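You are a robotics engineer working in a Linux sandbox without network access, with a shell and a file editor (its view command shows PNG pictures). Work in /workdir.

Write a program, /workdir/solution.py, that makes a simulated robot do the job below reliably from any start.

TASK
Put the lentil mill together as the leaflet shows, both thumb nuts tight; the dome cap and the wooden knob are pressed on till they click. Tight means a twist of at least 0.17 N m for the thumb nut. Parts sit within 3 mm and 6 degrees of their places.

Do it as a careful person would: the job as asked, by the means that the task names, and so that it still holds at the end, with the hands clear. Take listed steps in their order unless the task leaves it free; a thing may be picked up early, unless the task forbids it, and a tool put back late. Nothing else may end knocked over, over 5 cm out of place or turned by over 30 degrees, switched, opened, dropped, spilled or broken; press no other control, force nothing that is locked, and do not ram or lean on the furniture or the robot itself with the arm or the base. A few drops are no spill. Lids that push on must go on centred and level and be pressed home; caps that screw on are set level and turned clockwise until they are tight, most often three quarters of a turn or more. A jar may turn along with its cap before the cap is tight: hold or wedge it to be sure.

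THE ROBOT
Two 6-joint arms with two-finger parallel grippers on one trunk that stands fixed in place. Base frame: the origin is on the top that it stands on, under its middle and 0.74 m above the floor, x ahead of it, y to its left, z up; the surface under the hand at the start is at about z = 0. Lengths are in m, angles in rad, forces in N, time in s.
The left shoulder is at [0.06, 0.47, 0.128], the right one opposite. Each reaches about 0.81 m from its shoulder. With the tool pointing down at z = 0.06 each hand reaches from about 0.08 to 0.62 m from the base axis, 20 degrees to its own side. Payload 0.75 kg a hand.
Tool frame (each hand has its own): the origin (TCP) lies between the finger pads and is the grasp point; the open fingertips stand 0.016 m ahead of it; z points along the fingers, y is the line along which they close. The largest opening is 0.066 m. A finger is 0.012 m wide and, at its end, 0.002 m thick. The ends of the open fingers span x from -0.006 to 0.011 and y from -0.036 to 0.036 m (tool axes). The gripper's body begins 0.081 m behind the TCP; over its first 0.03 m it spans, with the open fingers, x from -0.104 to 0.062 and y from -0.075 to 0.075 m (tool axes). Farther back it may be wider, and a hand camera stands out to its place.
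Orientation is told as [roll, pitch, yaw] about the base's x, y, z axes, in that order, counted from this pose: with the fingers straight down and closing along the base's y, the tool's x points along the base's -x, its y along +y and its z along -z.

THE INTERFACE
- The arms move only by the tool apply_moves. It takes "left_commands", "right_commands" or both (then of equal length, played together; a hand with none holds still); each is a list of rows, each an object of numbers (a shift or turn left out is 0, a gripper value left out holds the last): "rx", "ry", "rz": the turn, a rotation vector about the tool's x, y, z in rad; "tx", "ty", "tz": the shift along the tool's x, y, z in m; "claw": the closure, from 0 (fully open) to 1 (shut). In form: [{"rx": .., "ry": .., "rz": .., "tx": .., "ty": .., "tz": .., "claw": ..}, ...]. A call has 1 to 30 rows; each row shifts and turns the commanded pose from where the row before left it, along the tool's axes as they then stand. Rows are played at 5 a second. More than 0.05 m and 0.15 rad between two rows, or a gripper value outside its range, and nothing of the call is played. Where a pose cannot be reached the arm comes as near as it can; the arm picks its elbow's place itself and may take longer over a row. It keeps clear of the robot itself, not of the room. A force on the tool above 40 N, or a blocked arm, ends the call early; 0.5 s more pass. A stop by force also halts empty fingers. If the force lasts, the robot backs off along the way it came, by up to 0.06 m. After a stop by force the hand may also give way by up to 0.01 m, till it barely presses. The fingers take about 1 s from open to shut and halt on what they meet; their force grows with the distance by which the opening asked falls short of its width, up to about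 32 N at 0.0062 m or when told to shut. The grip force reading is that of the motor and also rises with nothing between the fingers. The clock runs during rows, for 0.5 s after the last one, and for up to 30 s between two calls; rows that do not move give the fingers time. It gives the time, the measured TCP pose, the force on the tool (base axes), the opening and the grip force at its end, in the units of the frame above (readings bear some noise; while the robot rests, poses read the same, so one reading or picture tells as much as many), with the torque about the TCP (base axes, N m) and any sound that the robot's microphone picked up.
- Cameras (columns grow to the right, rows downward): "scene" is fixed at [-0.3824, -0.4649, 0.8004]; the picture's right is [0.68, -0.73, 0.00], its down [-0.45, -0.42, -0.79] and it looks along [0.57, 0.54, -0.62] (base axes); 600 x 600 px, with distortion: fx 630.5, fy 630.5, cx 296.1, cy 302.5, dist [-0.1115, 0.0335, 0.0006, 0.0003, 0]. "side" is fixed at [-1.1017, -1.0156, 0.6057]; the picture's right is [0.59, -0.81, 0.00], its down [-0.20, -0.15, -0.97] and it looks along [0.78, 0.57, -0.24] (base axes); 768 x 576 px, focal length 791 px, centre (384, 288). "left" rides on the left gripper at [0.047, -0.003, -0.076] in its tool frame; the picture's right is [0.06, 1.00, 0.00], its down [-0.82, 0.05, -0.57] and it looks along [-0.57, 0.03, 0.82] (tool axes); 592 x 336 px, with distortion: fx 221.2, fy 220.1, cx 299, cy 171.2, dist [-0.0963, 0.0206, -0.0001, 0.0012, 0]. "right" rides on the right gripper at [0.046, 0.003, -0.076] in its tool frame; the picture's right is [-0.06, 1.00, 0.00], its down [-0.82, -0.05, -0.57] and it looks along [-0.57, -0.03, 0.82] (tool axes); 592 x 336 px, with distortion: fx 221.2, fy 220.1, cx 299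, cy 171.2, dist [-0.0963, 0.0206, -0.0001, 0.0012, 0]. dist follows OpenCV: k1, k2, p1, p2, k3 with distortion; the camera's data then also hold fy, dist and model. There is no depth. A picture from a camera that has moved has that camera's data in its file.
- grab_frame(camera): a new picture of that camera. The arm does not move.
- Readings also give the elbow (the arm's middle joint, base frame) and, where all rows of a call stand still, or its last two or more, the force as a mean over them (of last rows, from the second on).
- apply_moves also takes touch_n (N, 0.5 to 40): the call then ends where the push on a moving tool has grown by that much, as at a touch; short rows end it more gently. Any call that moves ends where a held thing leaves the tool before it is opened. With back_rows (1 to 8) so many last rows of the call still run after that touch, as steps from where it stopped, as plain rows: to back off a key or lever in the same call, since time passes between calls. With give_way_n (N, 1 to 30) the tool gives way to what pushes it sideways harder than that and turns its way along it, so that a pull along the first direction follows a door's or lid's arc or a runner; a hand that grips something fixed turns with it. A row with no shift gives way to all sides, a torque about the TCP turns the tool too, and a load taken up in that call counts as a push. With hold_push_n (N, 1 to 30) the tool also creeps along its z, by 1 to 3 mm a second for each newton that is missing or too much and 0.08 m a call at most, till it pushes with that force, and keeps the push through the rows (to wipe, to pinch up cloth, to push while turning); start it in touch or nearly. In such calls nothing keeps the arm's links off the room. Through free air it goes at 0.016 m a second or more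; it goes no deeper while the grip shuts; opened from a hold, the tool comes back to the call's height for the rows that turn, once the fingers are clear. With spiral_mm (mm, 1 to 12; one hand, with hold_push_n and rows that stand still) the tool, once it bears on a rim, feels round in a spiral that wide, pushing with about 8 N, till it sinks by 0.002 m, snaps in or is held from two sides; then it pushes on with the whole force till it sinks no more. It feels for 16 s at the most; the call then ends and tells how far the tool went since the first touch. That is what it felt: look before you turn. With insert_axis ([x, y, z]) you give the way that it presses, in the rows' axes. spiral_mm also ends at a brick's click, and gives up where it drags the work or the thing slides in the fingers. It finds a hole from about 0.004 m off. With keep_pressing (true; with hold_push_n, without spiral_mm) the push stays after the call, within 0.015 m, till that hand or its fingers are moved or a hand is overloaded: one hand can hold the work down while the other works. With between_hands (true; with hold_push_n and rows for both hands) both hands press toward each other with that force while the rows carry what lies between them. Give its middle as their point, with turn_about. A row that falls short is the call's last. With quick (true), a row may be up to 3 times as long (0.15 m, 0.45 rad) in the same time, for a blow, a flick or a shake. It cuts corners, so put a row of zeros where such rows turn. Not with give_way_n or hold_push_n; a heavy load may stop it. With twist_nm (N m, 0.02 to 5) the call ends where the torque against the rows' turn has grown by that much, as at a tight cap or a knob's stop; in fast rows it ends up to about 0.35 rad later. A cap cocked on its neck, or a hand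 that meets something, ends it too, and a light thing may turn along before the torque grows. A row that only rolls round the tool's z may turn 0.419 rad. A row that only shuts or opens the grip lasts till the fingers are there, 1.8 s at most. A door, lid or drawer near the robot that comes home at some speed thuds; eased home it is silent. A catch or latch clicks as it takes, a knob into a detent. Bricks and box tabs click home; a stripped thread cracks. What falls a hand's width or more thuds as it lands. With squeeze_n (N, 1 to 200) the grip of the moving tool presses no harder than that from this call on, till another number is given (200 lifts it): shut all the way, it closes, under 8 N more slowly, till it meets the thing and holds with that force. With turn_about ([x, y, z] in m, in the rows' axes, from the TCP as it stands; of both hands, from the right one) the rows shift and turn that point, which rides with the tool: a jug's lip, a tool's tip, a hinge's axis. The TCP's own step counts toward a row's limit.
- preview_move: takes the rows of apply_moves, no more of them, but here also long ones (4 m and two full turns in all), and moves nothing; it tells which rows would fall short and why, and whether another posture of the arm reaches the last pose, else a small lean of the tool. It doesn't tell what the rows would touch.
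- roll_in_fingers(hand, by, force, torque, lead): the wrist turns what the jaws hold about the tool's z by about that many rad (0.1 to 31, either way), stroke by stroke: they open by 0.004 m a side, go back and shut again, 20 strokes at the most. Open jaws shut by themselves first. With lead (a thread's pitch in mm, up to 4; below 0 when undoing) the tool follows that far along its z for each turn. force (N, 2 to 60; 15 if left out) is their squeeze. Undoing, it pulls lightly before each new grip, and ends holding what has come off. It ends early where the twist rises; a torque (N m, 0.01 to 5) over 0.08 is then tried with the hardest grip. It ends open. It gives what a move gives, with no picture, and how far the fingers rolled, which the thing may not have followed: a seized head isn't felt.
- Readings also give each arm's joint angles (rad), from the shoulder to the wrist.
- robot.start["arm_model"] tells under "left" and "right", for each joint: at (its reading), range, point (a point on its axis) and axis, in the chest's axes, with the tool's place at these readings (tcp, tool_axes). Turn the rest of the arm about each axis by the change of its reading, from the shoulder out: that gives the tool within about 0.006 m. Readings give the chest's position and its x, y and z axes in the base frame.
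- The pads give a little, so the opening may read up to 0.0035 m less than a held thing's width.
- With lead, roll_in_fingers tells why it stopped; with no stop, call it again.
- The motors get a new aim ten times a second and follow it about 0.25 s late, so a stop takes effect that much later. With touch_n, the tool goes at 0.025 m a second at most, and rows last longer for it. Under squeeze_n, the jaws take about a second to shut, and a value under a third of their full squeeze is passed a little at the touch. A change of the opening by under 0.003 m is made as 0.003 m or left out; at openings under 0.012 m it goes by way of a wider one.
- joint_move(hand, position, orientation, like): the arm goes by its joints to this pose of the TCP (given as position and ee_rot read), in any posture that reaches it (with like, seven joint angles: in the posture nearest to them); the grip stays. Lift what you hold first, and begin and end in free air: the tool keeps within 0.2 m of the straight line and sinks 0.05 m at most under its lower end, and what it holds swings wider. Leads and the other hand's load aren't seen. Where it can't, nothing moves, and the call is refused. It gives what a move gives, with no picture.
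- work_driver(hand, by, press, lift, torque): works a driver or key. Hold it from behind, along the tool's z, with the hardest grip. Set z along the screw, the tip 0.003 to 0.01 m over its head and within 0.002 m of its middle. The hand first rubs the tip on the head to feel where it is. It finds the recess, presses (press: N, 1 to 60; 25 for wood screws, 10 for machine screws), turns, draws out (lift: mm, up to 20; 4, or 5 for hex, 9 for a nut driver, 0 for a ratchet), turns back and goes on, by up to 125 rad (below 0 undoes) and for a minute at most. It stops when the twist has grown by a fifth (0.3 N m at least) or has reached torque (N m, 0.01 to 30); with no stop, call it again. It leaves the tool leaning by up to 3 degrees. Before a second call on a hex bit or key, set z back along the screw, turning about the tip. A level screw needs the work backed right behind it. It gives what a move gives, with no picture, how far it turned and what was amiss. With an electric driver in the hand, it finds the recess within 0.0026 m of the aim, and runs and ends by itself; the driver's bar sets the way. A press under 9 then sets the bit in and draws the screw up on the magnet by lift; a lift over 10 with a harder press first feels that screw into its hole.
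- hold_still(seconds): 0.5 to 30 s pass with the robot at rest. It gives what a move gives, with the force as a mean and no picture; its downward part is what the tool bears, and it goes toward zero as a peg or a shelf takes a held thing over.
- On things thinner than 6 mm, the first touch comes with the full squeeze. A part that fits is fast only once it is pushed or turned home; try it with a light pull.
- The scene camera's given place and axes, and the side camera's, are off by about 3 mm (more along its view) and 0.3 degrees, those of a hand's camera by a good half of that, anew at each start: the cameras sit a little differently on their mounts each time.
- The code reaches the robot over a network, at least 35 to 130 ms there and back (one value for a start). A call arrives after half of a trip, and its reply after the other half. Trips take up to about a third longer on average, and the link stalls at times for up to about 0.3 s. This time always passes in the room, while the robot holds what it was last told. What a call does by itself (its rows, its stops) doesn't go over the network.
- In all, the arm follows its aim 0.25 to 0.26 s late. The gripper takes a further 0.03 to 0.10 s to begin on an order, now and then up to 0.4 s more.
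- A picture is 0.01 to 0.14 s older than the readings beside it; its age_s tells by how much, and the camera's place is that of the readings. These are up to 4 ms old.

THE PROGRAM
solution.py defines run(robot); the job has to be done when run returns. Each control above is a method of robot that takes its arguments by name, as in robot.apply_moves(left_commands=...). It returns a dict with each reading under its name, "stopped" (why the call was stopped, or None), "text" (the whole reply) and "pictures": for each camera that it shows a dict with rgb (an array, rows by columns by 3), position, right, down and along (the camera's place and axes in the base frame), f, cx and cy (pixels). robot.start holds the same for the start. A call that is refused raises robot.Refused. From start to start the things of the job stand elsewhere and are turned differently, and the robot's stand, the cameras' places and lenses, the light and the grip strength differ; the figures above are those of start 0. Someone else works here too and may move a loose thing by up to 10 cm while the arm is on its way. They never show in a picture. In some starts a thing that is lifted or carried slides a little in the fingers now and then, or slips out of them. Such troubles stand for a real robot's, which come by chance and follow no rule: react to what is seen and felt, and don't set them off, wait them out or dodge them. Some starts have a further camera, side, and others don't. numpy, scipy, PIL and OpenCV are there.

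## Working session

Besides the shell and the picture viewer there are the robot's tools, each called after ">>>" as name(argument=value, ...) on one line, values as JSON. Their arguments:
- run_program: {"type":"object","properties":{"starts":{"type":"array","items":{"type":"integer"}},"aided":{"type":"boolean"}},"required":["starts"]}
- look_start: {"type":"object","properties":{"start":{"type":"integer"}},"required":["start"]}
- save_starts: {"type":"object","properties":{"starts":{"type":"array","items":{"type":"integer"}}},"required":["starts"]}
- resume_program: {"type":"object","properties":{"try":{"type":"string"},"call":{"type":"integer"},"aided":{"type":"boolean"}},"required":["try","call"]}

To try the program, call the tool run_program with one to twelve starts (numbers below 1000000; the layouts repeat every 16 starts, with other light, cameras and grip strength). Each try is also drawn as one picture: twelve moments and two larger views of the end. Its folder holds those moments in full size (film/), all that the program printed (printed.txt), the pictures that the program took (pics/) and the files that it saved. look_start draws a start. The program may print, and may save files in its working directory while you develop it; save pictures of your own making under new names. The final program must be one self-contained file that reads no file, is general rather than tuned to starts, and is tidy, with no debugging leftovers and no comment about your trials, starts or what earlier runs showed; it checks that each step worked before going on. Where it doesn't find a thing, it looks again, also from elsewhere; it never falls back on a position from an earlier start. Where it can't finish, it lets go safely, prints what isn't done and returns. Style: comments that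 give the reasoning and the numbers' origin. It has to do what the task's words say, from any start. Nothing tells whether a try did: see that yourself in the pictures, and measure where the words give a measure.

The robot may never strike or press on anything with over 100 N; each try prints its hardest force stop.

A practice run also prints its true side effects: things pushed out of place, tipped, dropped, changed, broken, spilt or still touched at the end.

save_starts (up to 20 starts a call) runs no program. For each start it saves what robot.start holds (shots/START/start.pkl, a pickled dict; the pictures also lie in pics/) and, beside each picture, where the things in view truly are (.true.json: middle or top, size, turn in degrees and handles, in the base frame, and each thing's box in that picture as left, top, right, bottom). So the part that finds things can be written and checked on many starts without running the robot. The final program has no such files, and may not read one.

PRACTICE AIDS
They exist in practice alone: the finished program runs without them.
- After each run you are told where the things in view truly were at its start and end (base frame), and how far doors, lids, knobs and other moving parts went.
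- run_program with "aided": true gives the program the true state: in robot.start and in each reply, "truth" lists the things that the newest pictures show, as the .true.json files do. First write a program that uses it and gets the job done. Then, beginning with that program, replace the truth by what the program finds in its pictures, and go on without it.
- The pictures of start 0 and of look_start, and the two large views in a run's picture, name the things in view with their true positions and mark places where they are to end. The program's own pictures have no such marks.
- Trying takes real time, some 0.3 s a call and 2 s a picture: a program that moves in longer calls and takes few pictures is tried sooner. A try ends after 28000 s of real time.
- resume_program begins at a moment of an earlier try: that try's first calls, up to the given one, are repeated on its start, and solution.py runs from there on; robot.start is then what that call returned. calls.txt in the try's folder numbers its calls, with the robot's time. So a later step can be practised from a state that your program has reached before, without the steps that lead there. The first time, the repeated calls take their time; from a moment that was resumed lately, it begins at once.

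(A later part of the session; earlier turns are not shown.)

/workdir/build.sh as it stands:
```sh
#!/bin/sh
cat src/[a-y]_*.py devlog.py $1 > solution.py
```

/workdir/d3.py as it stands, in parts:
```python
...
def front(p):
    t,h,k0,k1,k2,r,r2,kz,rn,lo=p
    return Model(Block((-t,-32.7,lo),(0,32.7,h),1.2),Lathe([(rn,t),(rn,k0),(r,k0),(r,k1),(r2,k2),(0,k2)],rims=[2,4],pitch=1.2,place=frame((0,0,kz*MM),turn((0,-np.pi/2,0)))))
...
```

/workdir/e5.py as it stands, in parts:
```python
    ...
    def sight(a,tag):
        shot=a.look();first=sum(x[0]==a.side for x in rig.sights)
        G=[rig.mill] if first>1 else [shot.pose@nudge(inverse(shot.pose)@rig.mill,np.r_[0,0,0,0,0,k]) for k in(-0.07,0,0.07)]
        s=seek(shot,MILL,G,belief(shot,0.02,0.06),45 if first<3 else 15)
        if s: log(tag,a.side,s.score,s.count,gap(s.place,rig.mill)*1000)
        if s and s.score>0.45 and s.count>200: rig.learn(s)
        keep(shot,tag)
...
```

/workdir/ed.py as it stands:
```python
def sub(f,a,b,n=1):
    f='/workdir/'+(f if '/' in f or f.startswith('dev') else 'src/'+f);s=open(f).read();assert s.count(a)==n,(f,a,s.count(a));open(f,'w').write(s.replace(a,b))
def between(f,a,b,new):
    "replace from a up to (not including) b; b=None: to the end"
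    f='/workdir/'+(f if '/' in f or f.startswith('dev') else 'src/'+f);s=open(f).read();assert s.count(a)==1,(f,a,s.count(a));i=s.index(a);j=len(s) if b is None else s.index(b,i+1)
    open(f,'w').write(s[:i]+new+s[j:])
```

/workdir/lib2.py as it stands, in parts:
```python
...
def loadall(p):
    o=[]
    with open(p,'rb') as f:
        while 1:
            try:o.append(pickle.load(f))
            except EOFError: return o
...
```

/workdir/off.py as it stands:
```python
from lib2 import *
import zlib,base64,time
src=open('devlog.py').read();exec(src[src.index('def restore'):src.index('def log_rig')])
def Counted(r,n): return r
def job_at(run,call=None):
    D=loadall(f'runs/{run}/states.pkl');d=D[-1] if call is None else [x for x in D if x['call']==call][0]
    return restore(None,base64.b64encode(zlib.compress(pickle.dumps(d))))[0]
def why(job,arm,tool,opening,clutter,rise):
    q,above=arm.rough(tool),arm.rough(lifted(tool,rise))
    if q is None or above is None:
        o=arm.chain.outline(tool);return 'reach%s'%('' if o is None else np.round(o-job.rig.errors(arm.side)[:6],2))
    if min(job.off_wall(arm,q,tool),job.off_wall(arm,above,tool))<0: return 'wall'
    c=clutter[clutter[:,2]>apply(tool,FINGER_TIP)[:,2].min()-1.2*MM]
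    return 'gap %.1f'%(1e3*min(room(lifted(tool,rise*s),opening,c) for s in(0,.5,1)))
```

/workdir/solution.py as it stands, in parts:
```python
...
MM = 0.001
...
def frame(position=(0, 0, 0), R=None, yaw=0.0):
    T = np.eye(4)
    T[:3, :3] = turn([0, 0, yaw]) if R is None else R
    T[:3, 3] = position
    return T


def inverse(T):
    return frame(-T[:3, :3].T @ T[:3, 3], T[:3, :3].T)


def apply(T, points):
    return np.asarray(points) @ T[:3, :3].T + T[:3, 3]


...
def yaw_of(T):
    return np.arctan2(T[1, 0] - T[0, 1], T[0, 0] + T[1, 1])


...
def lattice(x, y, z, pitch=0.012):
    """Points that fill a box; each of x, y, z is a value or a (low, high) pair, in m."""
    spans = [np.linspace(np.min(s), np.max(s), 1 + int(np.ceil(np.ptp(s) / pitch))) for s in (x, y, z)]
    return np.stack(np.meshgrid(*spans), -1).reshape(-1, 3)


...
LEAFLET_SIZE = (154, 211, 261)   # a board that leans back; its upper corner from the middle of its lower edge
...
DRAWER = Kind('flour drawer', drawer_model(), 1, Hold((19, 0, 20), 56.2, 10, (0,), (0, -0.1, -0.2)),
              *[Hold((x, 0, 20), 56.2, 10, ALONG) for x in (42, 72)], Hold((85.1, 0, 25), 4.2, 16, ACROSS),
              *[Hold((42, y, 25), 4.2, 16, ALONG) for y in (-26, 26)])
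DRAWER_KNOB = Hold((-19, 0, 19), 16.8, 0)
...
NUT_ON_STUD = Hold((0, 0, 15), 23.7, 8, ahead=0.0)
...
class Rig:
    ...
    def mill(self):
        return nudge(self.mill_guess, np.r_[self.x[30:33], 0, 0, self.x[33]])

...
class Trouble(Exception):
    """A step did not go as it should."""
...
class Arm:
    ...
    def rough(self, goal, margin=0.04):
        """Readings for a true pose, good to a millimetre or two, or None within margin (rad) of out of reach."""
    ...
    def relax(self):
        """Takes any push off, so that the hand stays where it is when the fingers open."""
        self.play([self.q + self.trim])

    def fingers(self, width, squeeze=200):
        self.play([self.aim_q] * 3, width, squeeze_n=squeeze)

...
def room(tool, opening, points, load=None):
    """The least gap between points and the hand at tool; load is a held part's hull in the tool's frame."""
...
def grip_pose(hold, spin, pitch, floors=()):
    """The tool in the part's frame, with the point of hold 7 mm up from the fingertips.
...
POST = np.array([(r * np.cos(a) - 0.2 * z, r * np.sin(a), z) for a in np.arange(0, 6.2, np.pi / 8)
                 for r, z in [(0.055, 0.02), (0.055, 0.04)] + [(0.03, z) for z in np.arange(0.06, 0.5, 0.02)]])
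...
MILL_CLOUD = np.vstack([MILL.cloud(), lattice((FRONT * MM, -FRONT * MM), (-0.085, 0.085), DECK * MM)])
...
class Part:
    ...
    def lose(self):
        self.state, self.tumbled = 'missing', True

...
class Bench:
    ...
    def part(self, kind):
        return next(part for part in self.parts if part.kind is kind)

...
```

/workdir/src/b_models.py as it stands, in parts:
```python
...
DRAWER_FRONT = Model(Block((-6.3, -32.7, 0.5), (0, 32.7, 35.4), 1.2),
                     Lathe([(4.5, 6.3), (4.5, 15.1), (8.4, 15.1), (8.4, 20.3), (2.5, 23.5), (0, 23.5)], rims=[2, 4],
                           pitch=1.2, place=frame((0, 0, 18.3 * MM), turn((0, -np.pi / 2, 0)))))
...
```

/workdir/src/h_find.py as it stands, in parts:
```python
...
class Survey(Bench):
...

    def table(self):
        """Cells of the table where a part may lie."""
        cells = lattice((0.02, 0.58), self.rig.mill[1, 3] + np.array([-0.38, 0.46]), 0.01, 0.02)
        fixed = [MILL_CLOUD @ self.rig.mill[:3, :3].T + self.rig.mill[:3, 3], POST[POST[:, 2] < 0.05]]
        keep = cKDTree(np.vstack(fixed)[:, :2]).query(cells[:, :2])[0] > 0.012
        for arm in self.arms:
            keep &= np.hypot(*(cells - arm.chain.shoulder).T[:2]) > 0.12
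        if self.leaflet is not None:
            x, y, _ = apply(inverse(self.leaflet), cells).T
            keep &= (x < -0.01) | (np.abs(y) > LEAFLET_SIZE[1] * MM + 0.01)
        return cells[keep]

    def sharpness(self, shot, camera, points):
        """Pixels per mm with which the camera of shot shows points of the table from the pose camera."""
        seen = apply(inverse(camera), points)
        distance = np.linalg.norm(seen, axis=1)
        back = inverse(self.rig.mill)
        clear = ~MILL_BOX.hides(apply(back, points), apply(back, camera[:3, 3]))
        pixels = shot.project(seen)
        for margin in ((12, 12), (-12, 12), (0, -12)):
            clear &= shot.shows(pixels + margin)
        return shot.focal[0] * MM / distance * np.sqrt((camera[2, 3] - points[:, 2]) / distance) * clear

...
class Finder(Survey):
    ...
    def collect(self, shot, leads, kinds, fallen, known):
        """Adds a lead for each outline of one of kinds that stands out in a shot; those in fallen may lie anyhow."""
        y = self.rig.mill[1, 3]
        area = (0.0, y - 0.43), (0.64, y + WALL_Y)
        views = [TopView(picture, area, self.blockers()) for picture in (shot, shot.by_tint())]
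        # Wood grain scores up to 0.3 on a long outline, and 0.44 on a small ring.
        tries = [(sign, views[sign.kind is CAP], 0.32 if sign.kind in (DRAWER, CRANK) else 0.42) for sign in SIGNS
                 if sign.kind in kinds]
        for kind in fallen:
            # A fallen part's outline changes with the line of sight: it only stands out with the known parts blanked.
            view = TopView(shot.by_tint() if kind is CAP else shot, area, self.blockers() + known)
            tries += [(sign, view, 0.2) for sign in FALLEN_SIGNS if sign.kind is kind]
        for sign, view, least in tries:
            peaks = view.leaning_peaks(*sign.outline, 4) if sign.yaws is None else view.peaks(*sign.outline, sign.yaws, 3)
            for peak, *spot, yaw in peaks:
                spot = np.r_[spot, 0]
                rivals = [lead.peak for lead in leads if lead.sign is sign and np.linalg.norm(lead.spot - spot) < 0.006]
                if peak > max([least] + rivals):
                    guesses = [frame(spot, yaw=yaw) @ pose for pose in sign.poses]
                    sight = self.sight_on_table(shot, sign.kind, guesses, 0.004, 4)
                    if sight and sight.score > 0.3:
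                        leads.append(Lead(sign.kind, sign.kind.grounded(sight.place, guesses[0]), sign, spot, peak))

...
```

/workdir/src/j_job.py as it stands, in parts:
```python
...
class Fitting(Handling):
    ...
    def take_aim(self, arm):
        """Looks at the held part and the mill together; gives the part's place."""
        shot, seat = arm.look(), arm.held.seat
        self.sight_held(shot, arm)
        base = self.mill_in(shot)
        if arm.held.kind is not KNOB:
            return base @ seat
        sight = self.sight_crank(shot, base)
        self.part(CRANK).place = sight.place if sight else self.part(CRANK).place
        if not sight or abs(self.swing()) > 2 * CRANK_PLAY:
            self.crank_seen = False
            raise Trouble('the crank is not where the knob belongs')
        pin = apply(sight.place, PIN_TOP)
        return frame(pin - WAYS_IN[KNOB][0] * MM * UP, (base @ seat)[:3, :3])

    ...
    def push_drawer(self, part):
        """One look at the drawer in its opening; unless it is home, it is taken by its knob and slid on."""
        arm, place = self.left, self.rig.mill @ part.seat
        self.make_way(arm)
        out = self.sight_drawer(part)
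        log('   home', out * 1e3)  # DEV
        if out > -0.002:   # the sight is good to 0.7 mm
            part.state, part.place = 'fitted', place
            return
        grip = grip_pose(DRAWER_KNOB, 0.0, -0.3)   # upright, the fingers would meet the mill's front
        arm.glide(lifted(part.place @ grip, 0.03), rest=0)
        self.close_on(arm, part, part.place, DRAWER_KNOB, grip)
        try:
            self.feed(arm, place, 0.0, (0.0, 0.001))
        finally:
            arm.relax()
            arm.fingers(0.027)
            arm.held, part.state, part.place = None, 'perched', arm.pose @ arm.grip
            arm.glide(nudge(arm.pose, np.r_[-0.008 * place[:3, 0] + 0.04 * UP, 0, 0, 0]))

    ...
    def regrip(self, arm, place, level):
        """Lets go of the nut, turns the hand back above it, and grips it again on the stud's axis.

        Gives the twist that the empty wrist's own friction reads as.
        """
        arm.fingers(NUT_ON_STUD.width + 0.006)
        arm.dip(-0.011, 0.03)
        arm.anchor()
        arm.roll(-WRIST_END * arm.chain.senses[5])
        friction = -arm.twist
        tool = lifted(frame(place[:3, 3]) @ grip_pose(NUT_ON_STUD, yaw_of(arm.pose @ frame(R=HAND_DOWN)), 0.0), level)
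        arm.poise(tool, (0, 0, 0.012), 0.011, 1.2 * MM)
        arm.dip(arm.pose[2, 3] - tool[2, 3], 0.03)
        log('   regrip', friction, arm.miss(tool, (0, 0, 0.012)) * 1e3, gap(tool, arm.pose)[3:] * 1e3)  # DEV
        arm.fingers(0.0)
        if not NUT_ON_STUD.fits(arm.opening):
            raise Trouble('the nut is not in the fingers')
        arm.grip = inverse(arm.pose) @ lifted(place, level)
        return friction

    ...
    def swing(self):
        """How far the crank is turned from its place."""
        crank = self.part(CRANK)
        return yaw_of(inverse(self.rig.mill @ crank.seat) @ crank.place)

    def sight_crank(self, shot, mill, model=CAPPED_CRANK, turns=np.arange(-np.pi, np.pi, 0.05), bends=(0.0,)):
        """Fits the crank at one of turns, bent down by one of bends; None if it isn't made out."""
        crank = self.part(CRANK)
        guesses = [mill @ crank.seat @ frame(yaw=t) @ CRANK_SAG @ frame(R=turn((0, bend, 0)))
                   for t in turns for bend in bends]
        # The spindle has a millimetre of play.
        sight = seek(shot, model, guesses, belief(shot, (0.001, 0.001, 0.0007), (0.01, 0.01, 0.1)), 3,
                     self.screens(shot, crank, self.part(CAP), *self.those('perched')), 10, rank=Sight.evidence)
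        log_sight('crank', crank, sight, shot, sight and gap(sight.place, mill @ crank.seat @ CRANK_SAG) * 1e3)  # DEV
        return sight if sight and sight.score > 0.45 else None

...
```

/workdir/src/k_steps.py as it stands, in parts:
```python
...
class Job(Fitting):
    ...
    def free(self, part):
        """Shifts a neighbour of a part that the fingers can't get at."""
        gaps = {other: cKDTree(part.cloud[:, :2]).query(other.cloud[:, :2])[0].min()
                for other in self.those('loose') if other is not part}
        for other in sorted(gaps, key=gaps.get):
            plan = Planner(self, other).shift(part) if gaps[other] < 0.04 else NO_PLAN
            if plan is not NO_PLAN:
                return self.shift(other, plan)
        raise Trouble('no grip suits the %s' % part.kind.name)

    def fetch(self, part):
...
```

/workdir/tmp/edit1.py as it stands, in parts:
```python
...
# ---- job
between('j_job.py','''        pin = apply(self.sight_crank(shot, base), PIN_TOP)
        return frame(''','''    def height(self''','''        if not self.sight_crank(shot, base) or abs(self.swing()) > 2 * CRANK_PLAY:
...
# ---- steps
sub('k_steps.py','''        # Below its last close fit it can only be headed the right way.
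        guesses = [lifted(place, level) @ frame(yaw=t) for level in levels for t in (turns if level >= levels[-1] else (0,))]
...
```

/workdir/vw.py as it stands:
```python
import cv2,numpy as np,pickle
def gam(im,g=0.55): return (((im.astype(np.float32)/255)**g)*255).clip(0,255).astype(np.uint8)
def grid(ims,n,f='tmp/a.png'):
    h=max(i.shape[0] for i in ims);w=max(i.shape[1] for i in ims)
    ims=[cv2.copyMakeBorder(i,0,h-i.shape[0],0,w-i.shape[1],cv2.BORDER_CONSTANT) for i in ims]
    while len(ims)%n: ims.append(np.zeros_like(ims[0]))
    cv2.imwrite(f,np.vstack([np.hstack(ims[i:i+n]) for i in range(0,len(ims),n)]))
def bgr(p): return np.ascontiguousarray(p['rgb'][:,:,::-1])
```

```bash
cd /workdir; export PYTHONPATH=/workdir:$PYTHONPATH OPENBLAS_NUM_THREADS=1; cat nuts.py; awk '/STEP thumb nut/{n++} n==2' runs/027_start63/dev.txt | sed -n '1,/STEP spacer/p' | grep -v -E "tour|search|CHECK" | cut -c1-200
```

```text
from lib2 import *
import re
for d in sorted(glob.glob(sys.argv[1])):
    last={};first={};aims=[x[0] for x in loadall(d+'/sights.pkl') if x[1]=='aim' and x[2]=='thumb nut']
    with open(d+'/shots.pkl','rb') as f:
        while 1:
            try: s=pickle.load(f)
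            except EOFError: break
            for t in s['truth'] or []:
                if t['name']=='thumb nut' and abs(t['centre'][2]-0.098)<0.002: last[round(t['centre'][1]/0.01)]=t['yaw']
                if t['name']=='thumb nut' and s['number'] in aims and t['centre'][2]>0.105: first[round(t['centre'][1]/0.01)]=t['yaw']
    txt=open(d+'/dev.txt').read();peaks=[];turns=[];F=np.median([float(x) for x in re.findall(r'opening \S+ \S+ (\S+)',txt)])
    for blk in txt.split('STEP thumb nut')[1:]:
        peaks.append([round(float(np.convolve([float(x) for x in re.findall(r'-?\d\.\d+',l.split('stopped')[0])[1:]],(.5,.5)).max()),2) for l in blk.split('STEP')[0].split('\n') if 'tighten' in l])
    print(d[5:],F,[(float((first[min(first,key=lambda j:abs(j-k))]-last[k]+180)%360-180),p) for k,p in zip(sorted(last,reverse=True),peaks)])
STEP thumb nut loose 1 631.4
  plan thumb nut 0.77 [array([  0., -75.]), array([   0. , -105.4])]
   #63 loose 0.75 146 [173.3 134.8   1.7] 0  T[170, 135, 8] -49 0
   arrive [ 0.7 -1.1  1.3] [-0.  -1.  -2.1]
   opening 22.2 23.7 32.9
   #64 held 0.82 91 [172.7 134.6   1.5] 0 [-0.2  0.8  0.2  0.7 -0.3  2.5] T[169, 134, 8] -49 0
ROUND thumb nut held 2 646.6
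   #65 held 0.81 89 [345.2   1.4 117.1] -30 [-0.2  0.   0.1  0.1 -3.8  0.1] T[340, 0, 124] -80 1
   #65 aim 0.53 73 [ 0.8 -0.3  0.1  0.   0.6  0.4] 
   #66 held 0.76 88 [348.4   2.1 102.5] -30 [ 0.1  0.  -0.1  0.1 -2.1  0.1] T[344, 0, 109] -80 0
   #66 aim 0.47 53 [ 0.7 -0.1  0.3 -0.2  0.5  0.7] 
   settle 0 [3.  0.5 0.7]
   settle 1 [-1.9 -0.2  2.1]
   settle 2 [-0.1 -0.4  0.7]
   over [ 0.1  0.2 13.7 -2.4 -1.5  2.9]
   dipped [ 0.8 -0.2  9.4 -1.1 -0.9  3.2] [ 1.  -2.1  2.7] 
   felt  since the first touch: [-0.0001, 0.0001, -0.0022]
   wiggle 0 [  1.4  -0.2   5.6 -13.6 -14.1  20. ] [ 6.4 -5.4 14.4]
   rolled 5.667 0.12 [ 6.8 -6.   9. ] 21.8 False
   settle 0 [ 0.1 -1.9  4.4]
   settle 1 [ 0.9 -0.6 -0.7]
   regrip 0.13 [ 0.7  0.3 -2.5] [ 5.7  0.8 -0.5]
TROUBLE the nut is not in the fingers ['advance:2632', 'seat_part:2566', 'screw_on:2349', 'regrip:2311']
ROUND thumb nut perched 3 701.9
   #67 loose 0.33 142 [350.2   2.2  85.7] -30 [ 1.3  0.5 -3.8 -8.2  7.  -0.4] T[326, -43, 8] 135 0
TROUBLE the thumb nut is not on the mill ['advance:2643', 'take_up_again:2592']
ROUND thumb nut missing 4 712.2
found 4 crank(404,-200)0.70/0.4 nut(330,-42)0.81/1.7 collar(218,-20)0.75/2.2 cap(547,-189)0.70/0.4 knob(313,-146)0.68/0.8
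ROUND thumb nut loose 5 744.6
  shift thumb nut right 1 2.376 [220.  40.]
   #72 loose 0.71 144 [330.  -42.    1.5] 0  T[326, -43, 8] 135 0
   #73 loose 0.72 144 [330.  -42.    1.3] 0  T[326, -43, 8] 135 0
   arrive [-0.3  0.2  1. ] [2.  0.1 3.4]
   opening 22.6 23.7 33.1
   #74 held 0.75 89 [330.9 -42.2   1. ] 2 [  0.4   1.1   0.2   0.5   0.8 -38.9] T[327, -43, 8] 136 0
   tight route -1.558
   #75 held 0.8 89 [225.5  40.5  31. ] -30 [ 0.   0.1 -0.1 -0.4 -2.1  2.5] T[221, 39, 38] 103 1
   set down [-0.2 -0.1 -0.5 -3.3  1.6  1.9]
ROUND thumb nut missing 6 772.2
found 3 crank(404,-200)0.70/0.4 nut(221,39)0.78/2.1 collar(218,-21)0.73/1.1 cap(547,-189)0.70/0.4 knob(313,-146)0.70/0.4
ROUND thumb nut loose 7 799.3
  plan thumb nut 0.771 [array([  0., -45.]), array([   0. , -105.4])]
   #79 loose 0.75 146 [221.8  39.1   1.2] 0  T[217, 39, 8] 104 0
   #80 loose 0.74 146 [221.8  39.1   1.2] 0  T[217, 39, 8] 104 0
   arrive [ 0.7 -0.6  1.3] [-1.2 -0.3  1. ]
   opening 22.6 23.7 33.2
   #81 held 0.8 91 [221.8  39.6   1.5] 0 [ 0.3  0.7 -0.3  0.7 -0.4  0.2] T[218, 39, 8] 104 0
ROUND thumb nut held 8 815.9
   #82 held 0.78 91 [344.4   3.  116. ] -60 [-0.1 -0.  -0.1  0.3 -2.7 -0. ] T[339, 1, 123] 44 0
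   #82 aim 0.5 66 [ 0.9 -0.3  0.2 -0.1  0.6  0.6] 
   #83 held 0.79 91 [347.2   3.7 103.6] -60 [ 0.1  0.  -0.1  0.4 -1.2  0. ] T[342, 2, 110] 44 1
   #83 aim 0.45 59 [ 0.7 -0.3  0.3 -0.1  0.4  0.5] 
   settle 0 [3.  0.  0.8]
   settle 1 [-1.4 -2.   0.7]
   settle 2 [-0.6 -0.7  1.3]
   settle 3 [ 0.9 -0.3  0.6]
   over [-0.8  0.2 13.7 -6.  -2.5  1. ]
   dipped [ 1.2 -0.1  9.7 -3.5 -1.2  3.1] [-0.2 -0.3  1.9] 
   felt  since the first touch: [-0.0002, 0.0002, -0.0017]
   wiggle 0 [  1.3  -0.3   5.9 -25.2 -17.5 -60.4] [ 1.3 -0.9 11.2]
   rolled 5.681 0.11 [ 5.5 -9.9 13.2] 22.2 False
   settle 0 [-0.3 -0.9  2. ]
   settle 1 [ 0.9 -0.5 -0.1]
   regrip 0.08 [ 0.6 -0.5  1.4] [-4.8 -3.1 -0.5]
   rolled 4.745 0.08 [-2.   1.3  0.4] 22.2 False
   regrip 0.14 [-0.2 -0.   0. ] [ 4.7  2.4 -6.3]
   rolled 3.807 0.08 [ 4.7 -8.7  7.6] 22.6 False
   settle 0 [ 3.  -0.   2.9]
   settle 1 [-2.2 -1.6 -2.2]
   settle 2 [-1.  -0.1  0.8]
   regrip 0.11 [-1.9  1.   0.2] [ 2.8  1.7 -3. ]
   rolled 2.87 0.09 [  7.2 -12.8   9.7] 22.6 False
   settle 0 [ 1.5 -1.5  4.1]
   settle 1 [-1.2 -0.6  1.6]
   settle 2 [ 0.5 -0.3 -1.8]
   regrip 0.12 [-0.3  0.7 -4. ] [ 9.4  4.2 -0.4]
   rolled 1.932 0.08 [ 5.  -8.7  7.2] 21.8 False
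   settle 0 [1.  0.6 1. ]
   regrip 0.09 [ 0.7  1.  -1. ] [ 3.6  5.2 -0.1]
   rolled 0.995 0.12 [-3.9  5.2  0.6] 22.6 False
   settle 0 [ 1.7 -0.6  0.9]
   settle 1 [-0.1 -0.7  3.2]
   settle 2 [ 0.4  0.2 -1. ]
   regrip 0.1 [-0.4  1.3 -3.8] [12.6  9.6  0.5]
   rolled 0.058 0.1 [-1.8  1.   3.8] 22.2 False
   settle 0 [ 0.6 -1.3  2.2]
   settle 1 [-1.   0.7  1.7]
   settle 2 [ 0.1  0.  -2.4]
   settle 3 [ 0.3  0.8 -0. ]
   regrip 0.08 [-0.1  1.4 -1.9] [ 9.   5.1 -2.2]
   !! stopped in row 27 (left hand): the torque grew by the amount asked; the commanded pose is now the measured one
   rolled -0.423 -0.29 [-7.4 13.5 -6.5] 21.8 True
   settle 0 [-1.3 -0.4  0.9]
   settle 1 [ 2.3 -0.8  1.7]
   settle 2 [ 0.4 -1.1  0.2]
   regrip 0.03 [-0.7  0.5 -1.1] [0.3 2.9 1.3]
   tighten 0.095 0.00 0.40 
STEP spacer collar loose 1 1027.5
```

```bash
cd /workdir; export PYTHONPATH=/workdir:$PYTHONPATH OPENBLAS_NUM_THREADS=1; ls runs/027_start63 | head -20; python3 - <<'E'
from lib2 import *
for d in loadall('runs/027_start63/shots.pkl'):
    if 78<d['number']<92: print(d['number'],d['tag'],[(np.round(np.array(t['centre'])*1e3),t['yaw'],t['tilt']) for t in d['truth'] or [] if t['name']=='thumb nut'])
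E
grep -h -B1 -A0 "tighten" runs/027_start*/dev.txt | grep "rolled" | wc -l;  for r in runs/027_start*; do echo $r $(grep -E "rolled.*True" $r/dev.txt | awk '{print $2}' | tr '\n' ' '); done
```

```text
calls.txt
dev.txt
film
film.png
moves.pkl
pics
printed.txt
rig.pkl
shots.pkl
sights.pkl
solution.py
states.pkl
79 loose [(array([345., 140.,  98.]), -123.0, 0), (array([217.,  39.,   8.]), 104.0, 0)]
80 loose [(array([345., 140.,  98.]), -123.0, 0), (array([217.,  39.,   8.]), 104.0, 0)]
81 held [(array([345., 140.,  98.]), -123.0, 0), (array([218.,  39.,   8.]), 104.0, 0)]
82 held [(array([345., 140.,  98.]), -123.0, 0), (array([339.,   1., 123.]), 44.0, 0)]
83 held [(array([345., 140.,  98.]), -123.0, 0), (array([342.,   2., 110.]), 44.0, 1)]
84 loose [(array([345., 140.,  98.]), -123.0, 0), (array([345.,   0.,  98.]), 56.0, 0)]
85 loose [(array([345., 140.,  98.]), -123.0, 0), (array([345.,   0.,  98.]), 56.0, 0)]
86 held [(array([345., 140.,  98.]), -123.0, 0), (array([345.,   0.,  98.]), 56.0, 0)]
87 held [(array([345., 140.,  98.]), -123.0, 0), (array([345.,   0.,  98.]), 56.0, 0)]
88 held [(array([345., 140.,  98.]), -123.0, 0), (array([345.,   0.,  98.]), 56.0, 0)]
89 held [(array([345., 140.,  98.]), -123.0, 0), (array([345.,   0.,  98.]), 56.0, 0)]
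90 loose [(array([345., 140.,  98.]), -123.0, 0), (array([345.,   0.,  98.]), 56.0, 0)]
91 loose [(array([345., 140.,  98.]), -123.0, 0), (array([345.,   0.,  98.]), 56.0, 0)]
0
runs/027_start56 -0.072 -0.263 -0.455 -0.645 -0.117 -0.307 -0.497 -0.688 -0.878
runs/027_start57 -0.062 -0.251 -0.126
runs/027_start58 -0.142 -0.08
runs/027_start59 -0.095 -0.287 -0.478 -0.669
runs/027_start60 -0.112 -0.104
runs/027_start61 -0.055 -0.183 -0.334 -0.038
runs/027_start62 -0.146 -0.072
runs/027_start63 -0.058 -0.423
runs/027_start64 -0.064 -0.231 -0.108
runs/027_start66 -0.065 -0.057 -0.216
runs/027_start67 -0.11 -0.101
runs/027_start68 -0.08 -0.238 -0.429 -0.133
```

```bash
cd /workdir; for s in 59 62; do echo "== $s"; sed -n '/ROUND mill crank held/,/STEP dome/p' runs/027_start$s/dev.txt | grep -v -E "tour|search|CHECK" | cut -c1-200; done
```

```text
== 59
ROUND mill crank held 3 1028.6
   #86 held 0.57 211 [344.9  72.2 166.4] -91 [ 0.3 -0.  -0.2 -0.1 -2.3  1.9] T[343, 42, 179] -90 0
   #86 aim 0.56 67 [ 0.5 -0.  -0.1  0.   0.4 -0.1] 
   #87 held 0.54 210 [346.3  70.4 150.9] -91 [ 0.1  0.  -0.2 -0.2  2.2  2.5] T[345, 40, 163] -90 1
   #87 aim 0.54 52 [ 0.5 -0.  -0.1 -0.   0.4 -0.4] 
   settle 0 [ 1.  -2.   2.3]
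   settle 1 [ 0.4 -0.5  1. ]
   over [ -0.6   0.9  21.3 -18.2 -11.4  -3.5]
   dipped [ 1.1 -1.4 10.6 -7.3 -5.2 -1.6] [-1.1  0.3  2.5] stops so far: 1, the hardest at 54 N
   felt  since the first touch: [-0.0008, 0.0001, -0.0114] | stops so far: 1, the hardest at 54 N | stopped in row 5 (left hand): it sank and bears again, or is held from two sides; the commanded pose
   wiggle 0 [ 0.  -1.7 -3.5 -5.4 -3.2 -1.8] [-2.3  4.3 -1.1]
   SLID 0.304
   #88 held 0.53 224 [346.9  68.3 139.9] -91 [  1.2   0.1  -5.3   0.5 186.    3.7] T[345, 36, 147] -90 10
TROUBLE the mill crank does not go all the way down ['advance:2632', 'seat_part:2566', 'slide_down:2186']
ROUND mill crank held 4 1046.6
   #89 held 0.51 223 [348.5  66.5 145. ] -91 [ 0.   0.  -0.1  0.2  1.1  1.2] T[347, 35, 153] -90 9
   #90 held 0.58 224 [186.3 225.6  23.8] -60 [ 0.  -0.   0.1  0.2 -1.8 -1.4] T[201, 199, 36] -59 1
   set down [ 0.2 -1.  -1.5 -7.9 -2.3  1.6]
  plan mill crank 0.025 [array([  0. , -60.1]), array([  0. , -90.5])]
   #91 loose 0.51 249 [184.5 227.4   0.2] -60  T[199, 200, 13] -60 0
   arrive [ 0.7 -1.1  1.5] [-5.  -1.6  4.7]
   opening 11.0 11.0 30.3
   #92 held 0.44 214 [184.7 227.3  -0.1] -60 [ 0.3 -0.4  0.3 -0.2  0.9  2.4] T[199, 200, 13] -60 0
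ROUND mill crank held 5 1071.0
   #93 held 0.6 214 [343.4  69.  166.2] -90 [-0.  -0.   0.1 -0.1 -1.4 -1.7] T[342, 39, 179] -90 0
   #93 aim 0.58 61 [ 0.3 -0.  -0.1  0.1  0.3 -0.1] 
   #94 held 0.61 212 [346.9  68.8 153.6] -90 [ 0.   0.  -0.  -0.6  0.1  0.8] T[346, 38, 166] -90 0
   #94 aim 0.5 56 [ 0.3 -0.  -0.1  0.   0.3 -0.3] 
   settle 0 [-0.5 -1.8  1.9]
   settle 1 [ 1.6 -0.6  4.1]
   settle 2 [-0.   0.   0.3]
   over [ -0.2   0.4  21.9 -16.1 -11.1  -5.3]
   dipped [-0.2  0.8  6.2 12.6  7.3 -5.3] [-8.  12.2 -4.2] stops so far: 1, the hardest at 54 N
   sunk -3.0 [-0.  -1.4 -1.1 -8.2 -5.  -0.7] [  8.1 -11.7   5. ] stops so far: 1, the hardest at 54 N
   #95 held 0.51 189 [347.5  67.2 131.4] -91 [-0.1  0.   0.1  0.5  5.9  2.7] T[346, 37, 144] -90 0
STEP dome cap loose 1 1094.3
== 62
ROUND mill crank held 3 888.4
   #77 held 0.49 218 [347.3 118.4 169.5] -90 [-0.2 -0.1  0.2 -0.  -0.9 -3.6] T[343, 87, 182] -90 1
   #77 aim 0.48 68 [ 0.5 -0.  -0.2  0.1  0.4 -0.3] 
   #78 held 0.51 218 [349.3 120.7 153.3] -90 [-0.  -0.   0.1 -0.6 -1.2 -0.4] T[345, 89, 166] -90 0
   #78 aim 0.39 59 [ 0.3 -0.  -0.1  0.   0.2 -0.3] 
   settle 0 [ 0.3 -1.1  2.4]
   settle 1 [-0.3 -0.2 -0.3]
   over [ -0.1   0.6  22.6 -18.3 -16.7   0. ]
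   dipped [ 1.1 -0.3  9.5  0.4 -2.8  2.2] [-3.7  3.9  2.8] 
   sunk -3.0 [ 1.3 -1.2  2.6 -8.3 -6.7  2.3] [ 3.9 -4.5 11.9] 
   SLID 0.245
   #79 held 0.46 230 [350.1 120.4 141.6] -90 [  1.4  -0.1  -6.2   1.3 223.9  -5. ] T[346, 87, 147] -90 12
TROUBLE the mill crank does not go all the way down ['advance:2632', 'seat_part:2566', 'slide_down:2186']
ROUND mill crank held 4 904.5
   #80 held 0.45 230 [350.  120.2 141.6] -90 [-0.  -0.   0.   0.8  0.1 -0.3] T[346, 87, 147] -90 12
   #81 held 0.53 231 [205.7 185.3  28. ] -60 [-0.1  0.1  0.4 -0.1 -5.5  0.9] T[217, 158, 41] -60 1
   set down [-0.1 -1.6 -0.5 -6.1  0.8 -2.1]
  plan mill crank 0.025 [array([  0. , -59.9]), array([  0. , -90.1])]
   #82 loose 0.56 248 [204.  188.3   0.2] -60  T[216, 161, 13] -60 0
   arrive [ 0.3 -1.8  1.2] [-2.2 -1.2  2.1]
   arrive [-0.5  0.3  2. ] [-4.9 -0.9 -1.9]
   arrive [-0.2 -0.5  0.1] [-1.7  1.5  0.1]
   opening 10.9 11.0 33.1
   #83 held 0.47 217 [204.1 188.4   0.1] -60 [ 0.1  0.3  0.4 -0.1  0.3  2.2] T[216, 161, 13] -60 0
ROUND mill crank held 5 933.4
   #84 held 0.5 217 [346.5 120.9 165.6] -90 [-0.2 -0.   0.2 -0.2 -3.4 -2.1] T[343, 90, 178] -90 0
   #84 aim 0.5 65 [ 0.5 -0.  -0.2  0.   0.4 -0.3] 
   #85 held 0.47 218 [348.6 120.6 150.3] -90 [-0.1 -0.   0.2 -0.2 -1.6  0.7] T[344, 89, 163] -90 1
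   #85 aim 0.38 57 [ 0.  -0.  -0.1  0.   0.  -0.4] 
   settle 0 [-0.4 -0.5  2.1]
   settle 1 [0.3 0.4 0.9]
   over [ -0.6  -0.   21.4 -18.1 -12.9   0.7]
   dipped [ 0.4 -0.1  7.   5.2  5.5  3. ] [-2.6  2.  -0.1] 
   sunk -3.0 [ 0.6  0.1 -1.2  3.3  5.3  3.1] [ 3.1 -4.4  8.2] 
   #86 held 0.45 215 [349.  120.  131.5] -90 [ 0.   0.   0.1 -0.   2.7  0.2] T[345, 89, 144] -90 1
STEP dome cap loose 1 953.5
```

```bash
cd /workdir; for s in 61 66; do echo "== $s"; sed -n '/STEP wooden knob/,$p' runs/027_start$s/dev.txt | grep -v -E "tour|search|CHECK|settle|arrive" | cut -c1-170; done
```

```text
== 61
STEP wooden knob loose 1 1179.3
  shift wooden knob right 0 1.021 [200.  40.]
   #91 loose 0.82 144 [ 466.  -153.6   -0.8] 0  T[468, -154, 15] 17 0
   #92 loose 0.82 145 [ 465.8 -153.7   -1.2] 0  T[468, -154, 15] 17 0
   opening 24.8 26.6 32.9
   #93 held 0.75 101 [ 466.9 -154.6   -0.7] 3 [ -1.2  -1.   -0.3  -1.1   0.2 -44.4] T[470, -155, 15] 19 0
   #94 held 0.71 101 [200.9  37.9  29.8] 0 [-0.1 -0.   0.1  0.1 -0.5  0.4] T[204, 37, 45] 16 0
   set down [-0.8  0.4  0.5 -1.9  0.   0.5]
ROUND wooden knob loose 2 1207.2
  plan wooden knob 0.72 [array([ -11.5, -150. ]), array([-11.5, -60.1])]
   #95 loose 0.63 167 [199.2  36.    1.2] 0  T[203, 38, 15] 16 0
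   #96 loose 0.59 169 [199.1  36.2   0.9] 0  T[203, 38, 15] 16 0
   opening 24.8 26.6 33.2
   #97 held 0.66 120 [198.5  37.    1.2] -4 [-2.3  0.1 -0.2 -0.6 -2.8 62. ] T[202, 38, 15] 16 0
ROUND wooden knob held 3 1228.9
   #98 held 0.66 121 [341.4   5.6 168.9] 90 [-0.4  0.   0.5 -0.3 -7.   3.6] T[343, 6, 183] 109 0
   #98 aim 0.47 72 [ 0.6 -0.1  0.2 -0.2  0.3  0.5] 
   #98 crank 0.69 221 [  -0.8   -0.7    0.5   -4.2   -2.4 -393.5] 
TROUBLE the crank is not where the knob belongs ['advance:2632', 'lower:2142', 'take_aim:2113']
ROUND wooden knob held 4 1234.9
   #99 held 0.68 121 [341.9   5.3 168.6] 89 [-0.2  0.   0.2 -0.5 -3.7  3.9] T[344, 6, 183] 109 0
   #100 held 0.37 118 [219.7 200.1  23.8] 90 [  1.   -0.1  -0.2   1.9  -1.6 -12.3] T[223, 202, 40] 100 4
   set down [ 1.8  0.6  1.8  0.1 -2.7  2.8]
   #101 crank 0.59 352 [  -0.7   -0.5    0.1   -1.7    1.6 -396. ] 
ROUND wooden knob loose 5 1253.8
ROUND wooden knob loose 6 1277.1
   #102 crank 0.6 354 [ 0.   0.5 -0.1 -2.8 -0.8 -1.4] 
ROUND wooden knob loose 7 1282.0
  plan wooden knob 0.738 [array([ -11.5, -135.2]), array([-11.5, -60.1])]
   #103 loose 0.61 150 [217.7 202.1  -0.1] 90  T[222, 203, 15] 99 0
   #104 loose 0.65 169 [217.9 202.1  -0. ] 90  T[222, 203, 15] 99 0
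   opening 24.8 26.6 32.9
   #105 held 0.74 121 [217.8 201.7  -0.3] 88 [-2.1  0.   0.4 -0.4 -3.4 40.8] T[223, 203, 15] 99 0
ROUND wooden knob held 8 1300.4
   #106 held 0.64 122 [342.8   8.1 169.6] 165 [-0.2  0.   0.4  0.3 -4.4 -1.7] T[345, 8, 184] 176 0
   #106 aim 0.6 71 [ 0.5 -0.2  0.2  0.1  0.5  0.7] 
   #106 crank 0.65 71 [    0.5    -0.4     0.2    -1.1     2.6 -1433.9] 
TROUBLE the crank is not where the knob belongs ['advance:2632', 'lower:2142', 'take_aim:2113']
ROUND wooden knob held 9 1305.7
   #107 held 0.63 123 [342.6   8.2 169.4] 165 [-0.2  0.   0.2 -0.  -3.3  0.4] T[345, 9, 184] 176 0
   #108 held 0.73 123 [161.3 160.3  23.4] 150 [ 0.  -0.  -0.1  0.2 -2.8 -0.8] T[165, 163, 38] 161 1
   set down [ 0.3  0.4 -0.5  3.8  0.1  1.7]
   #109 crank 0.62 358 [ 0.2  0.2 -0.1 -3.9 -1.3 -2.7] 
ROUND wooden knob loose 10 1325.8
  plan wooden knob 0.749 [array([ -11.5, -150.1]), array([-11.5, -60.1])]
   #110 loose 0.65 167 [160.4 162.9   0.9] 150  T[164, 164, 15] 160 0
   #111 loose 0.7 170 [160.4 162.8   0.8] 150  T[164, 164, 15] 160 0
   opening 24.8 26.6 33.4
   #112 held 0.69 119 [159.2 163.9   0.5] 145 [-2.2  0.1  0.5 -0.7 -2.9 82.3] T[164, 166, 15] 160 1
ROUND wooden knob held 11 1343.7
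   #113 held 0.58 119 [341.2   6.1 168.1] -120 [-0.2  0.1  0.4  0.1 -3.5  0.2] T[343, 7, 183] -106 1
   #113 aim 0.65 68 [ 0.7 -0.2  0.2 -0.1  0.7  0.9] 
   #113 crank 0.69 206 [-0.5  0.1  0.4 -5.7  0.2 -0.6] 
   #114 held 0.74 120 [343.    6.4 156.2] -120 [-0.1  0.   0.1 -0.6 -2.   4.9] T[345, 7, 171] -106 0
   #114 aim 0.67 72 [ 0.6 -0.1  0.2 -0.1  0.5  0.7] 
   #114 crank 0.67 188 [-0.5  0.2  0.4 -5.7  1.  -0. ] 
   over [-0.1 -0.2 16.4 -5.8 -0.5  0.6]
   dipped [ 1.  -1.6  8.7  2.   3.9 -0.9] [-2.2  3.1  1.2] 
   sunk 1.5 [ 0.3 -1.1  0.9  4.9 -0.  -1.7] [  6.  -10.9   2.9] 
   #115 crank 0.58 169 [ 0.2  0.7  0.3 -2.6  1.8  5.8] 
   knob on 0.69 12.102
ROUND wooden knob perched 12 1369.2
   #116 crank 0.46 358 [ 0.1  0.8 -0.3  0.1 -1.8  3.1] 
   #116 crank 0.57 414 [-0.   0.7 -0.3 -3.7  3.2  5.3] 
ROUND wooden knob perched 13 1373.3
   #117 mill 0.41 242 [  2.6   3.9  -0.6  33.  -32.8  17.7] 
   #117 loose 0.65 96 [342.6   6.1 140.7] -90 [ 0.2 -0.2 -1.7 17.6  8.2  0. ] T[345, 5, 156] -106 3
   #118 mill 0.54 168 [-0.9 -0.1 -1.1  2.6  3.8  5. ] 
   #118 loose 0.69 106 [342.6   5.5 140.7] -90 [ 0.  -0.6 -0.  22.7 -1.1 -0. ] T[345, 5, 156] -106 3
   pinched 39.5 [-0.5  0.  -0. ]  snap
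   #119 mill 0.52 170 [-1.1 -0.1 -0.9  2.3  3.9  4.6] 
   #119 loose 0.72 106 [342.9   5.3 139.8] -90 [ 0.3 -0.2 -0.9 17.2  1.3  0. ] T[346, 5, 155] -106 3
== 66
STEP wooden knob loose 1 1036.3
  shift wooden knob right 0 0.732 [200.  40.]
   #83 loose 0.8 145 [ 392.3 -250.2   -1.7] 0  T[395, -250, 15] 77 0
   #84 loose 0.76 145 [ 391.9 -250.3   -1.7] 0  T[395, -250, 15] 77 0
   opening 24.4 26.6 32.6
   #85 held 0.71 103 [ 391.2 -249.6   -1. ] 0 [ 0.8  1.6 -1.   3.2 -0.9 -0.4] T[394, -250, 15] 77 0
   #86 held 0.68 102 [203.1  42.6  29.9] 0 [-0.   0.   0.2 -0.  -1.7 -0.1] T[208, 43, 44] 78 1
   set down [-1.8 -0.  -1.2 -1.3  5.3 -3.8]
ROUND wooden knob loose 2 1065.1
  plan wooden knob 0.73 [array([ -11.5, -149.8]), array([-11.5, -59.8])]
   #87 loose 0.65 169 [203.2  40.3   0.2] 0  T[208, 41, 15] 78 0
   opening 24.9 26.6 33.1
   #88 held 0.66 115 [202.   41.1  -0.2] 0 [ 1.   0.3  0.2  0.1 -3.2 -3.2] T[207, 41, 15] 78 0
ROUND wooden knob held 3 1085.8
   #89 held 0.7 115 [338.8   3.5 171.1] 90 [-0.1 -0.   0.2  0.4 -5.1 -2.8] T[343, 4, 186] 168 0
   #89 aim 0.69 74 [-0.3 -0.2 -0.   0.1 -0.1  0. ] 
   #89 crank 0.68 51 [    1.5    -0.7     0.3    -1.1     3.3 -1283.2] 
TROUBLE the crank is not where the knob belongs ['advance:2632', 'lower:2142', 'take_aim:2113']
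ROUND wooden knob held 4 1091.6
   #90 held 0.69 116 [338.8   4.  171.9] 90 [-0.  -0.   0.   0.4 -3.5 -2.6] T[343, 5, 187] 168 0
   #91 held 0.74 115 [220.5 198.5  23.6] 90 [ 0.   0.1 -0.1 -0.8 -1.3  5.7] T[225, 199, 38] 167 1
   set down [-0.2  0.6  0.4  3.3 -3.2  1.6]
   #92 crank 0.61 357 [ 0.9 -0.3 -0.  -3.5 -1.2 -1. ] 
ROUND wooden knob loose 5 1111.8
  plan wooden knob 0.751 [array([ -11.5, -135.1]), array([-11.5, -59.8])]
   #93 loose 0.67 168 [219.5 199.4   0.5] 90  T[224, 200, 15] 168 0
   opening 25.1 26.6 32.8
   #94 held 0.78 117 [217.8 200.9   0. ] 87 [ 0.9  0.6  0.2 -0.6 -1.6 60.3] T[222, 201, 15] 170 1
ROUND wooden knob held 6 1129.1
   #95 held 0.68 119 [341.3   7.5 169.7] 165 [ 0.1 -0.1  0.1  0.7 -3.9 -3.8] T[345, 8, 184] -112 0
   #95 aim 0.68 72 [-0.1 -0.2 -0.   0.1 -0.   0.1] 
   #95 crank 0.73 205 [ 0.6 -0.2  0.3 -2.9  1.3  2. ] 
   #96 held 0.72 119 [341.1   4.3 157.8] 165 [ 0.   0.  -0.1 -0.3 -0.9  2.3] T[345, 5, 172] -112 0
   #96 aim 0.67 72 [-0.1 -0.1 -0.   0.1 -0.1  0.1] 
   #96 crank 0.69 185 [ 0.7 -0.1  0.3 -2.7  2.1  0.5] 
   over [-0.4 -0.2 16.3 -3.7 -3.5 -1.5]
   dipped [-2.5  0.3  8.  13.5  8.4 -6.4] [-6.4 10.9 -3. ] 
   sunk 1.5 [-1.9 -0.8 -1.2  6.   1.5 -3.8] [  7.7 -13.5   3.5] 
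   #97 crank 0.59 177 [  0.7  -1.    0.2   8.4   5.9 -48.6] 
   knob on -1.14 13.648
ROUND wooden knob perched 7 1147.3
   #98 crank 0.48 357 [  1.2  -0.7  -0.2  -0.1  -0.5 -45.8] 
   #98 crank 0.56 446 [  1.   -0.8   0.2   1.9   4.4 -38.9] 
ROUND wooden knob perched 8 1151.6
   #99 mill 0.48 213 [-0.4  0.3  1.2  2.2  2.9  3.1] 
   #99 loose 0.61 96 [340.8   3.7 140.6] -92 [ 1.4 -0.8 -1.8 21.9 10.6 -0. ] T[344, 3, 155] -112 4
   #100 mill 0.51 157 [-1.   0.1 -0.   0.2 12.9  3.8] 
   #100 loose 0.62 100 [341.3   3.9 140.8] -92 [ 0.5  0.2  0.2 24.3  9.  -0. ] T[344, 3, 155] -112 4
   pinched 39.6 [-0.2 -0.  -0. ]  snap
   #101 mill 0.49 155 [-2.  -0.4  0.2 -3.9 19.8  4. ] 
   #101 loose 0.66 91 [340.4   5.2 140.7] -92 [-0.9  1.3 -0.  14.  10.3  0. ] T[343, 4, 155] -112 3
```

```bash
cd /workdir; export PYTHONPATH=/workdir:$PYTHONPATH OPENBLAS_NUM_THREADS=1; cat > tmp/e.py <<'E'
from ed import *
between('h_find.py','    def table(self):','    def sharpness(','''    def off_leaflet(self, points):
        """Which of points lie before or beside the leaflet, whose edges and drawings would pass for parts."""
        if self.leaflet is None:
            return np.ones(len(points), bool)
        x, y, _ = apply(inverse(self.leaflet), points).T
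        return (x < -0.008) | (np.abs(y) > LEAFLET_SIZE[1] * MM + 0.005)

    def table(self):
        """Cells of the table where a part may lie."""
        cells = lattice((0.02, 0.58), self.rig.mill[1, 3] + np.array([-0.38, 0.46]), 0.01, 0.02)
        fixed = [apply(self.rig.mill, MILL_CLOUD), POST[POST[:, 2] < 0.05]]
        keep = cKDTree(np.vstack(fixed)[:, :2]).query(cells[:, :2])[0] > 0.012
        for arm in self.arms:
            keep &= np.hypot(*(cells - arm.chain.shoulder).T[:2]) > 0.12
        return cells[keep & self.off_leaflet(cells)]

''')
sub('h_find.py',"""                    if sight and sight.score > 0.3:
                        leads""","""                    if sight and sight.score > 0.3 and self.off_leaflet(apply(sight.place, sign.kind.cloud)).mean() > 0.8:
                        leads""")
sub('j_job.py',"sight = self.sight_crank(shot, base)\n","sight = self.sight_crank(shot, base, turns=self.swing() + np.arange(-0.5, 0.5, 0.05))\n")
sub('j_job.py',"return sight if sight and sight.score > 0.45 else None","return sight if sight and sight.score > 0.45 and sight.count > 100 else None")
sub('j_job.py',"""        arm.fingers(NUT_ON_STUD.width + 0.006)
""","""        arm.relax()   # else a finger would stay on the nut, and draw it off if its thread has not yet taken
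        arm.fingers(NUT_ON_STUD.width + 0.008)
""")
sub('k_steps.py',"""        raise Trouble('no grip suits the %s' % part.kind.name)
""","""        part.lose()   # it may not lie as it seemed to
        raise Trouble('no grip suits the %s' % part.kind.name)
""")
E
python3 tmp/e.py; grep -h " crank 0" runs/027*/dev.txt | awk '{print $4}' | sort -n | head -8 | tr '\n' ' '; python3 - <<'E'
from off import *
for run in ('027_start63','027_start64','027_start60'):
    job=job_at(run);print(job.leaflet[:3,3],yaw_of(job.leaflet),job.rig.mill[:3,3])
    g=grip_pose(DRAWER_KNOB,0,-0.3);p=job.rig.mill@job.part(DRAWER).seat
    cl=apply(job.rig.mill,MILL_CLOUD);dr=apply(p,DRAWER_FRONT.shapes[0].points)
    print([job.left.rough(p@frame((x,0,0))@g) for x in(-.045,0.01)],room(p@g,0.0168,cl),room(p@g,0.0168,dr),g[:3,3])
E
sed -i 's/x\[1\]==.aim. and x\[2\]==.thumb nut./x[1]=="held" and x[2]=="thumb nut"/' nuts.py; ./build.sh e0.py; python3 -c "import ast;ast.parse(open('solution.py').read())"
```

```text
0.025 0.025 0.025 0.025 0.027 0.032 0.037 0.234 [0.506 0.094 0.   ] 0.04167566780063689 [0.349 0.072 0.   ]
[None, array([ 1.186,  0.413,  1.693, -0.372,  0.957,  1.296])] 0.011059378226945754 0.004992649626278628 [-0.02   0.     0.028]
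[0.499 0.086 0.   ] -0.11572930519282337 [0.343 0.117 0.   ]
[array([ 1.282,  0.242,  1.973, -0.407,  0.872,  1.483]), array([ 1.146,  0.295,  1.891, -0.391,  0.86 ,  1.335])] 0.011059378226945754 0.00499264962627864 [-0.02   0.     0.028]
[0.506 0.091 0.   ] -0.06567011682201955 [0.351 0.068 0.   ]
[None, array([ 1.21 ,  0.427,  1.675, -0.434,  0.966,  1.412])] 0.01105937822694575 0.004992649626278597 [-0.02   0.     0.028]
```

```bash
cd /workdir; export PYTHONPATH=/workdir:$PYTHONPATH OPENBLAS_NUM_THREADS=1; cat > tmp/e.py <<'E'
from ed import *
sub('j_job.py',"""        grip = grip_pose(DRAWER_KNOB, 0.0, -0.3)   # upright, the fingers would meet the mill's front
""","""        # The hand leans back as far as the arm allows: upright, the fingers would meet the mill's front.
        for lean in (-0.3, -0.2, -0.1):
            grip = grip_pose(DRAWER_KNOB, 0.0, lean)
            if arm.rough(part.place @ grip, 0.02) is not None:
                break
""")
E
python3 tmp/e.py;  python3 - <<'E'
from off import *
for run in ('027_start63','027_start60'):
  job=job_at(run)
  for l in(-.3,-.2,-.1):
    g=grip_pose(DRAWER_KNOB,0,l);p=job.rig.mill@job.part(DRAWER).seat
    cl=apply(job.rig.mill,MILL_CLOUD);dr=apply(p,DRAWER_FRONT.shapes[0].points)
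    print(l,[(lambda q:q if q is None else round(q[0],3))(job.left.rough(p@frame((x,0,0))@g,0)) for x in(-.06,-.045,-.038)],room(p@g,0.0168,cl),room(p@g,0.0168,dr))
E
./build.sh e0.py
```

```text
-0.3 [None, np.float64(1.309), np.float64(1.293)] 0.011059378226945754 0.004992649626278628
-0.2 [np.float64(1.297), np.float64(1.262), np.float64(1.247)] 0.007517077331590212 0.00325492399467831
-0.1 [np.float64(1.25), np.float64(1.216), np.float64(1.201)] 0.0033434225052719462 0.001405847431988445
-0.3 [None, np.float64(1.332), np.float64(1.316)] 0.01105937822694575 0.004992649626278597
-0.2 [np.float64(1.32), np.float64(1.286), np.float64(1.27)] 0.007517077331590219 0.003254923994678296
-0.1 [np.float64(1.273), np.float64(1.24), np.float64(1.225)] 0.0033434225052719497 0.0014058474319884415
```

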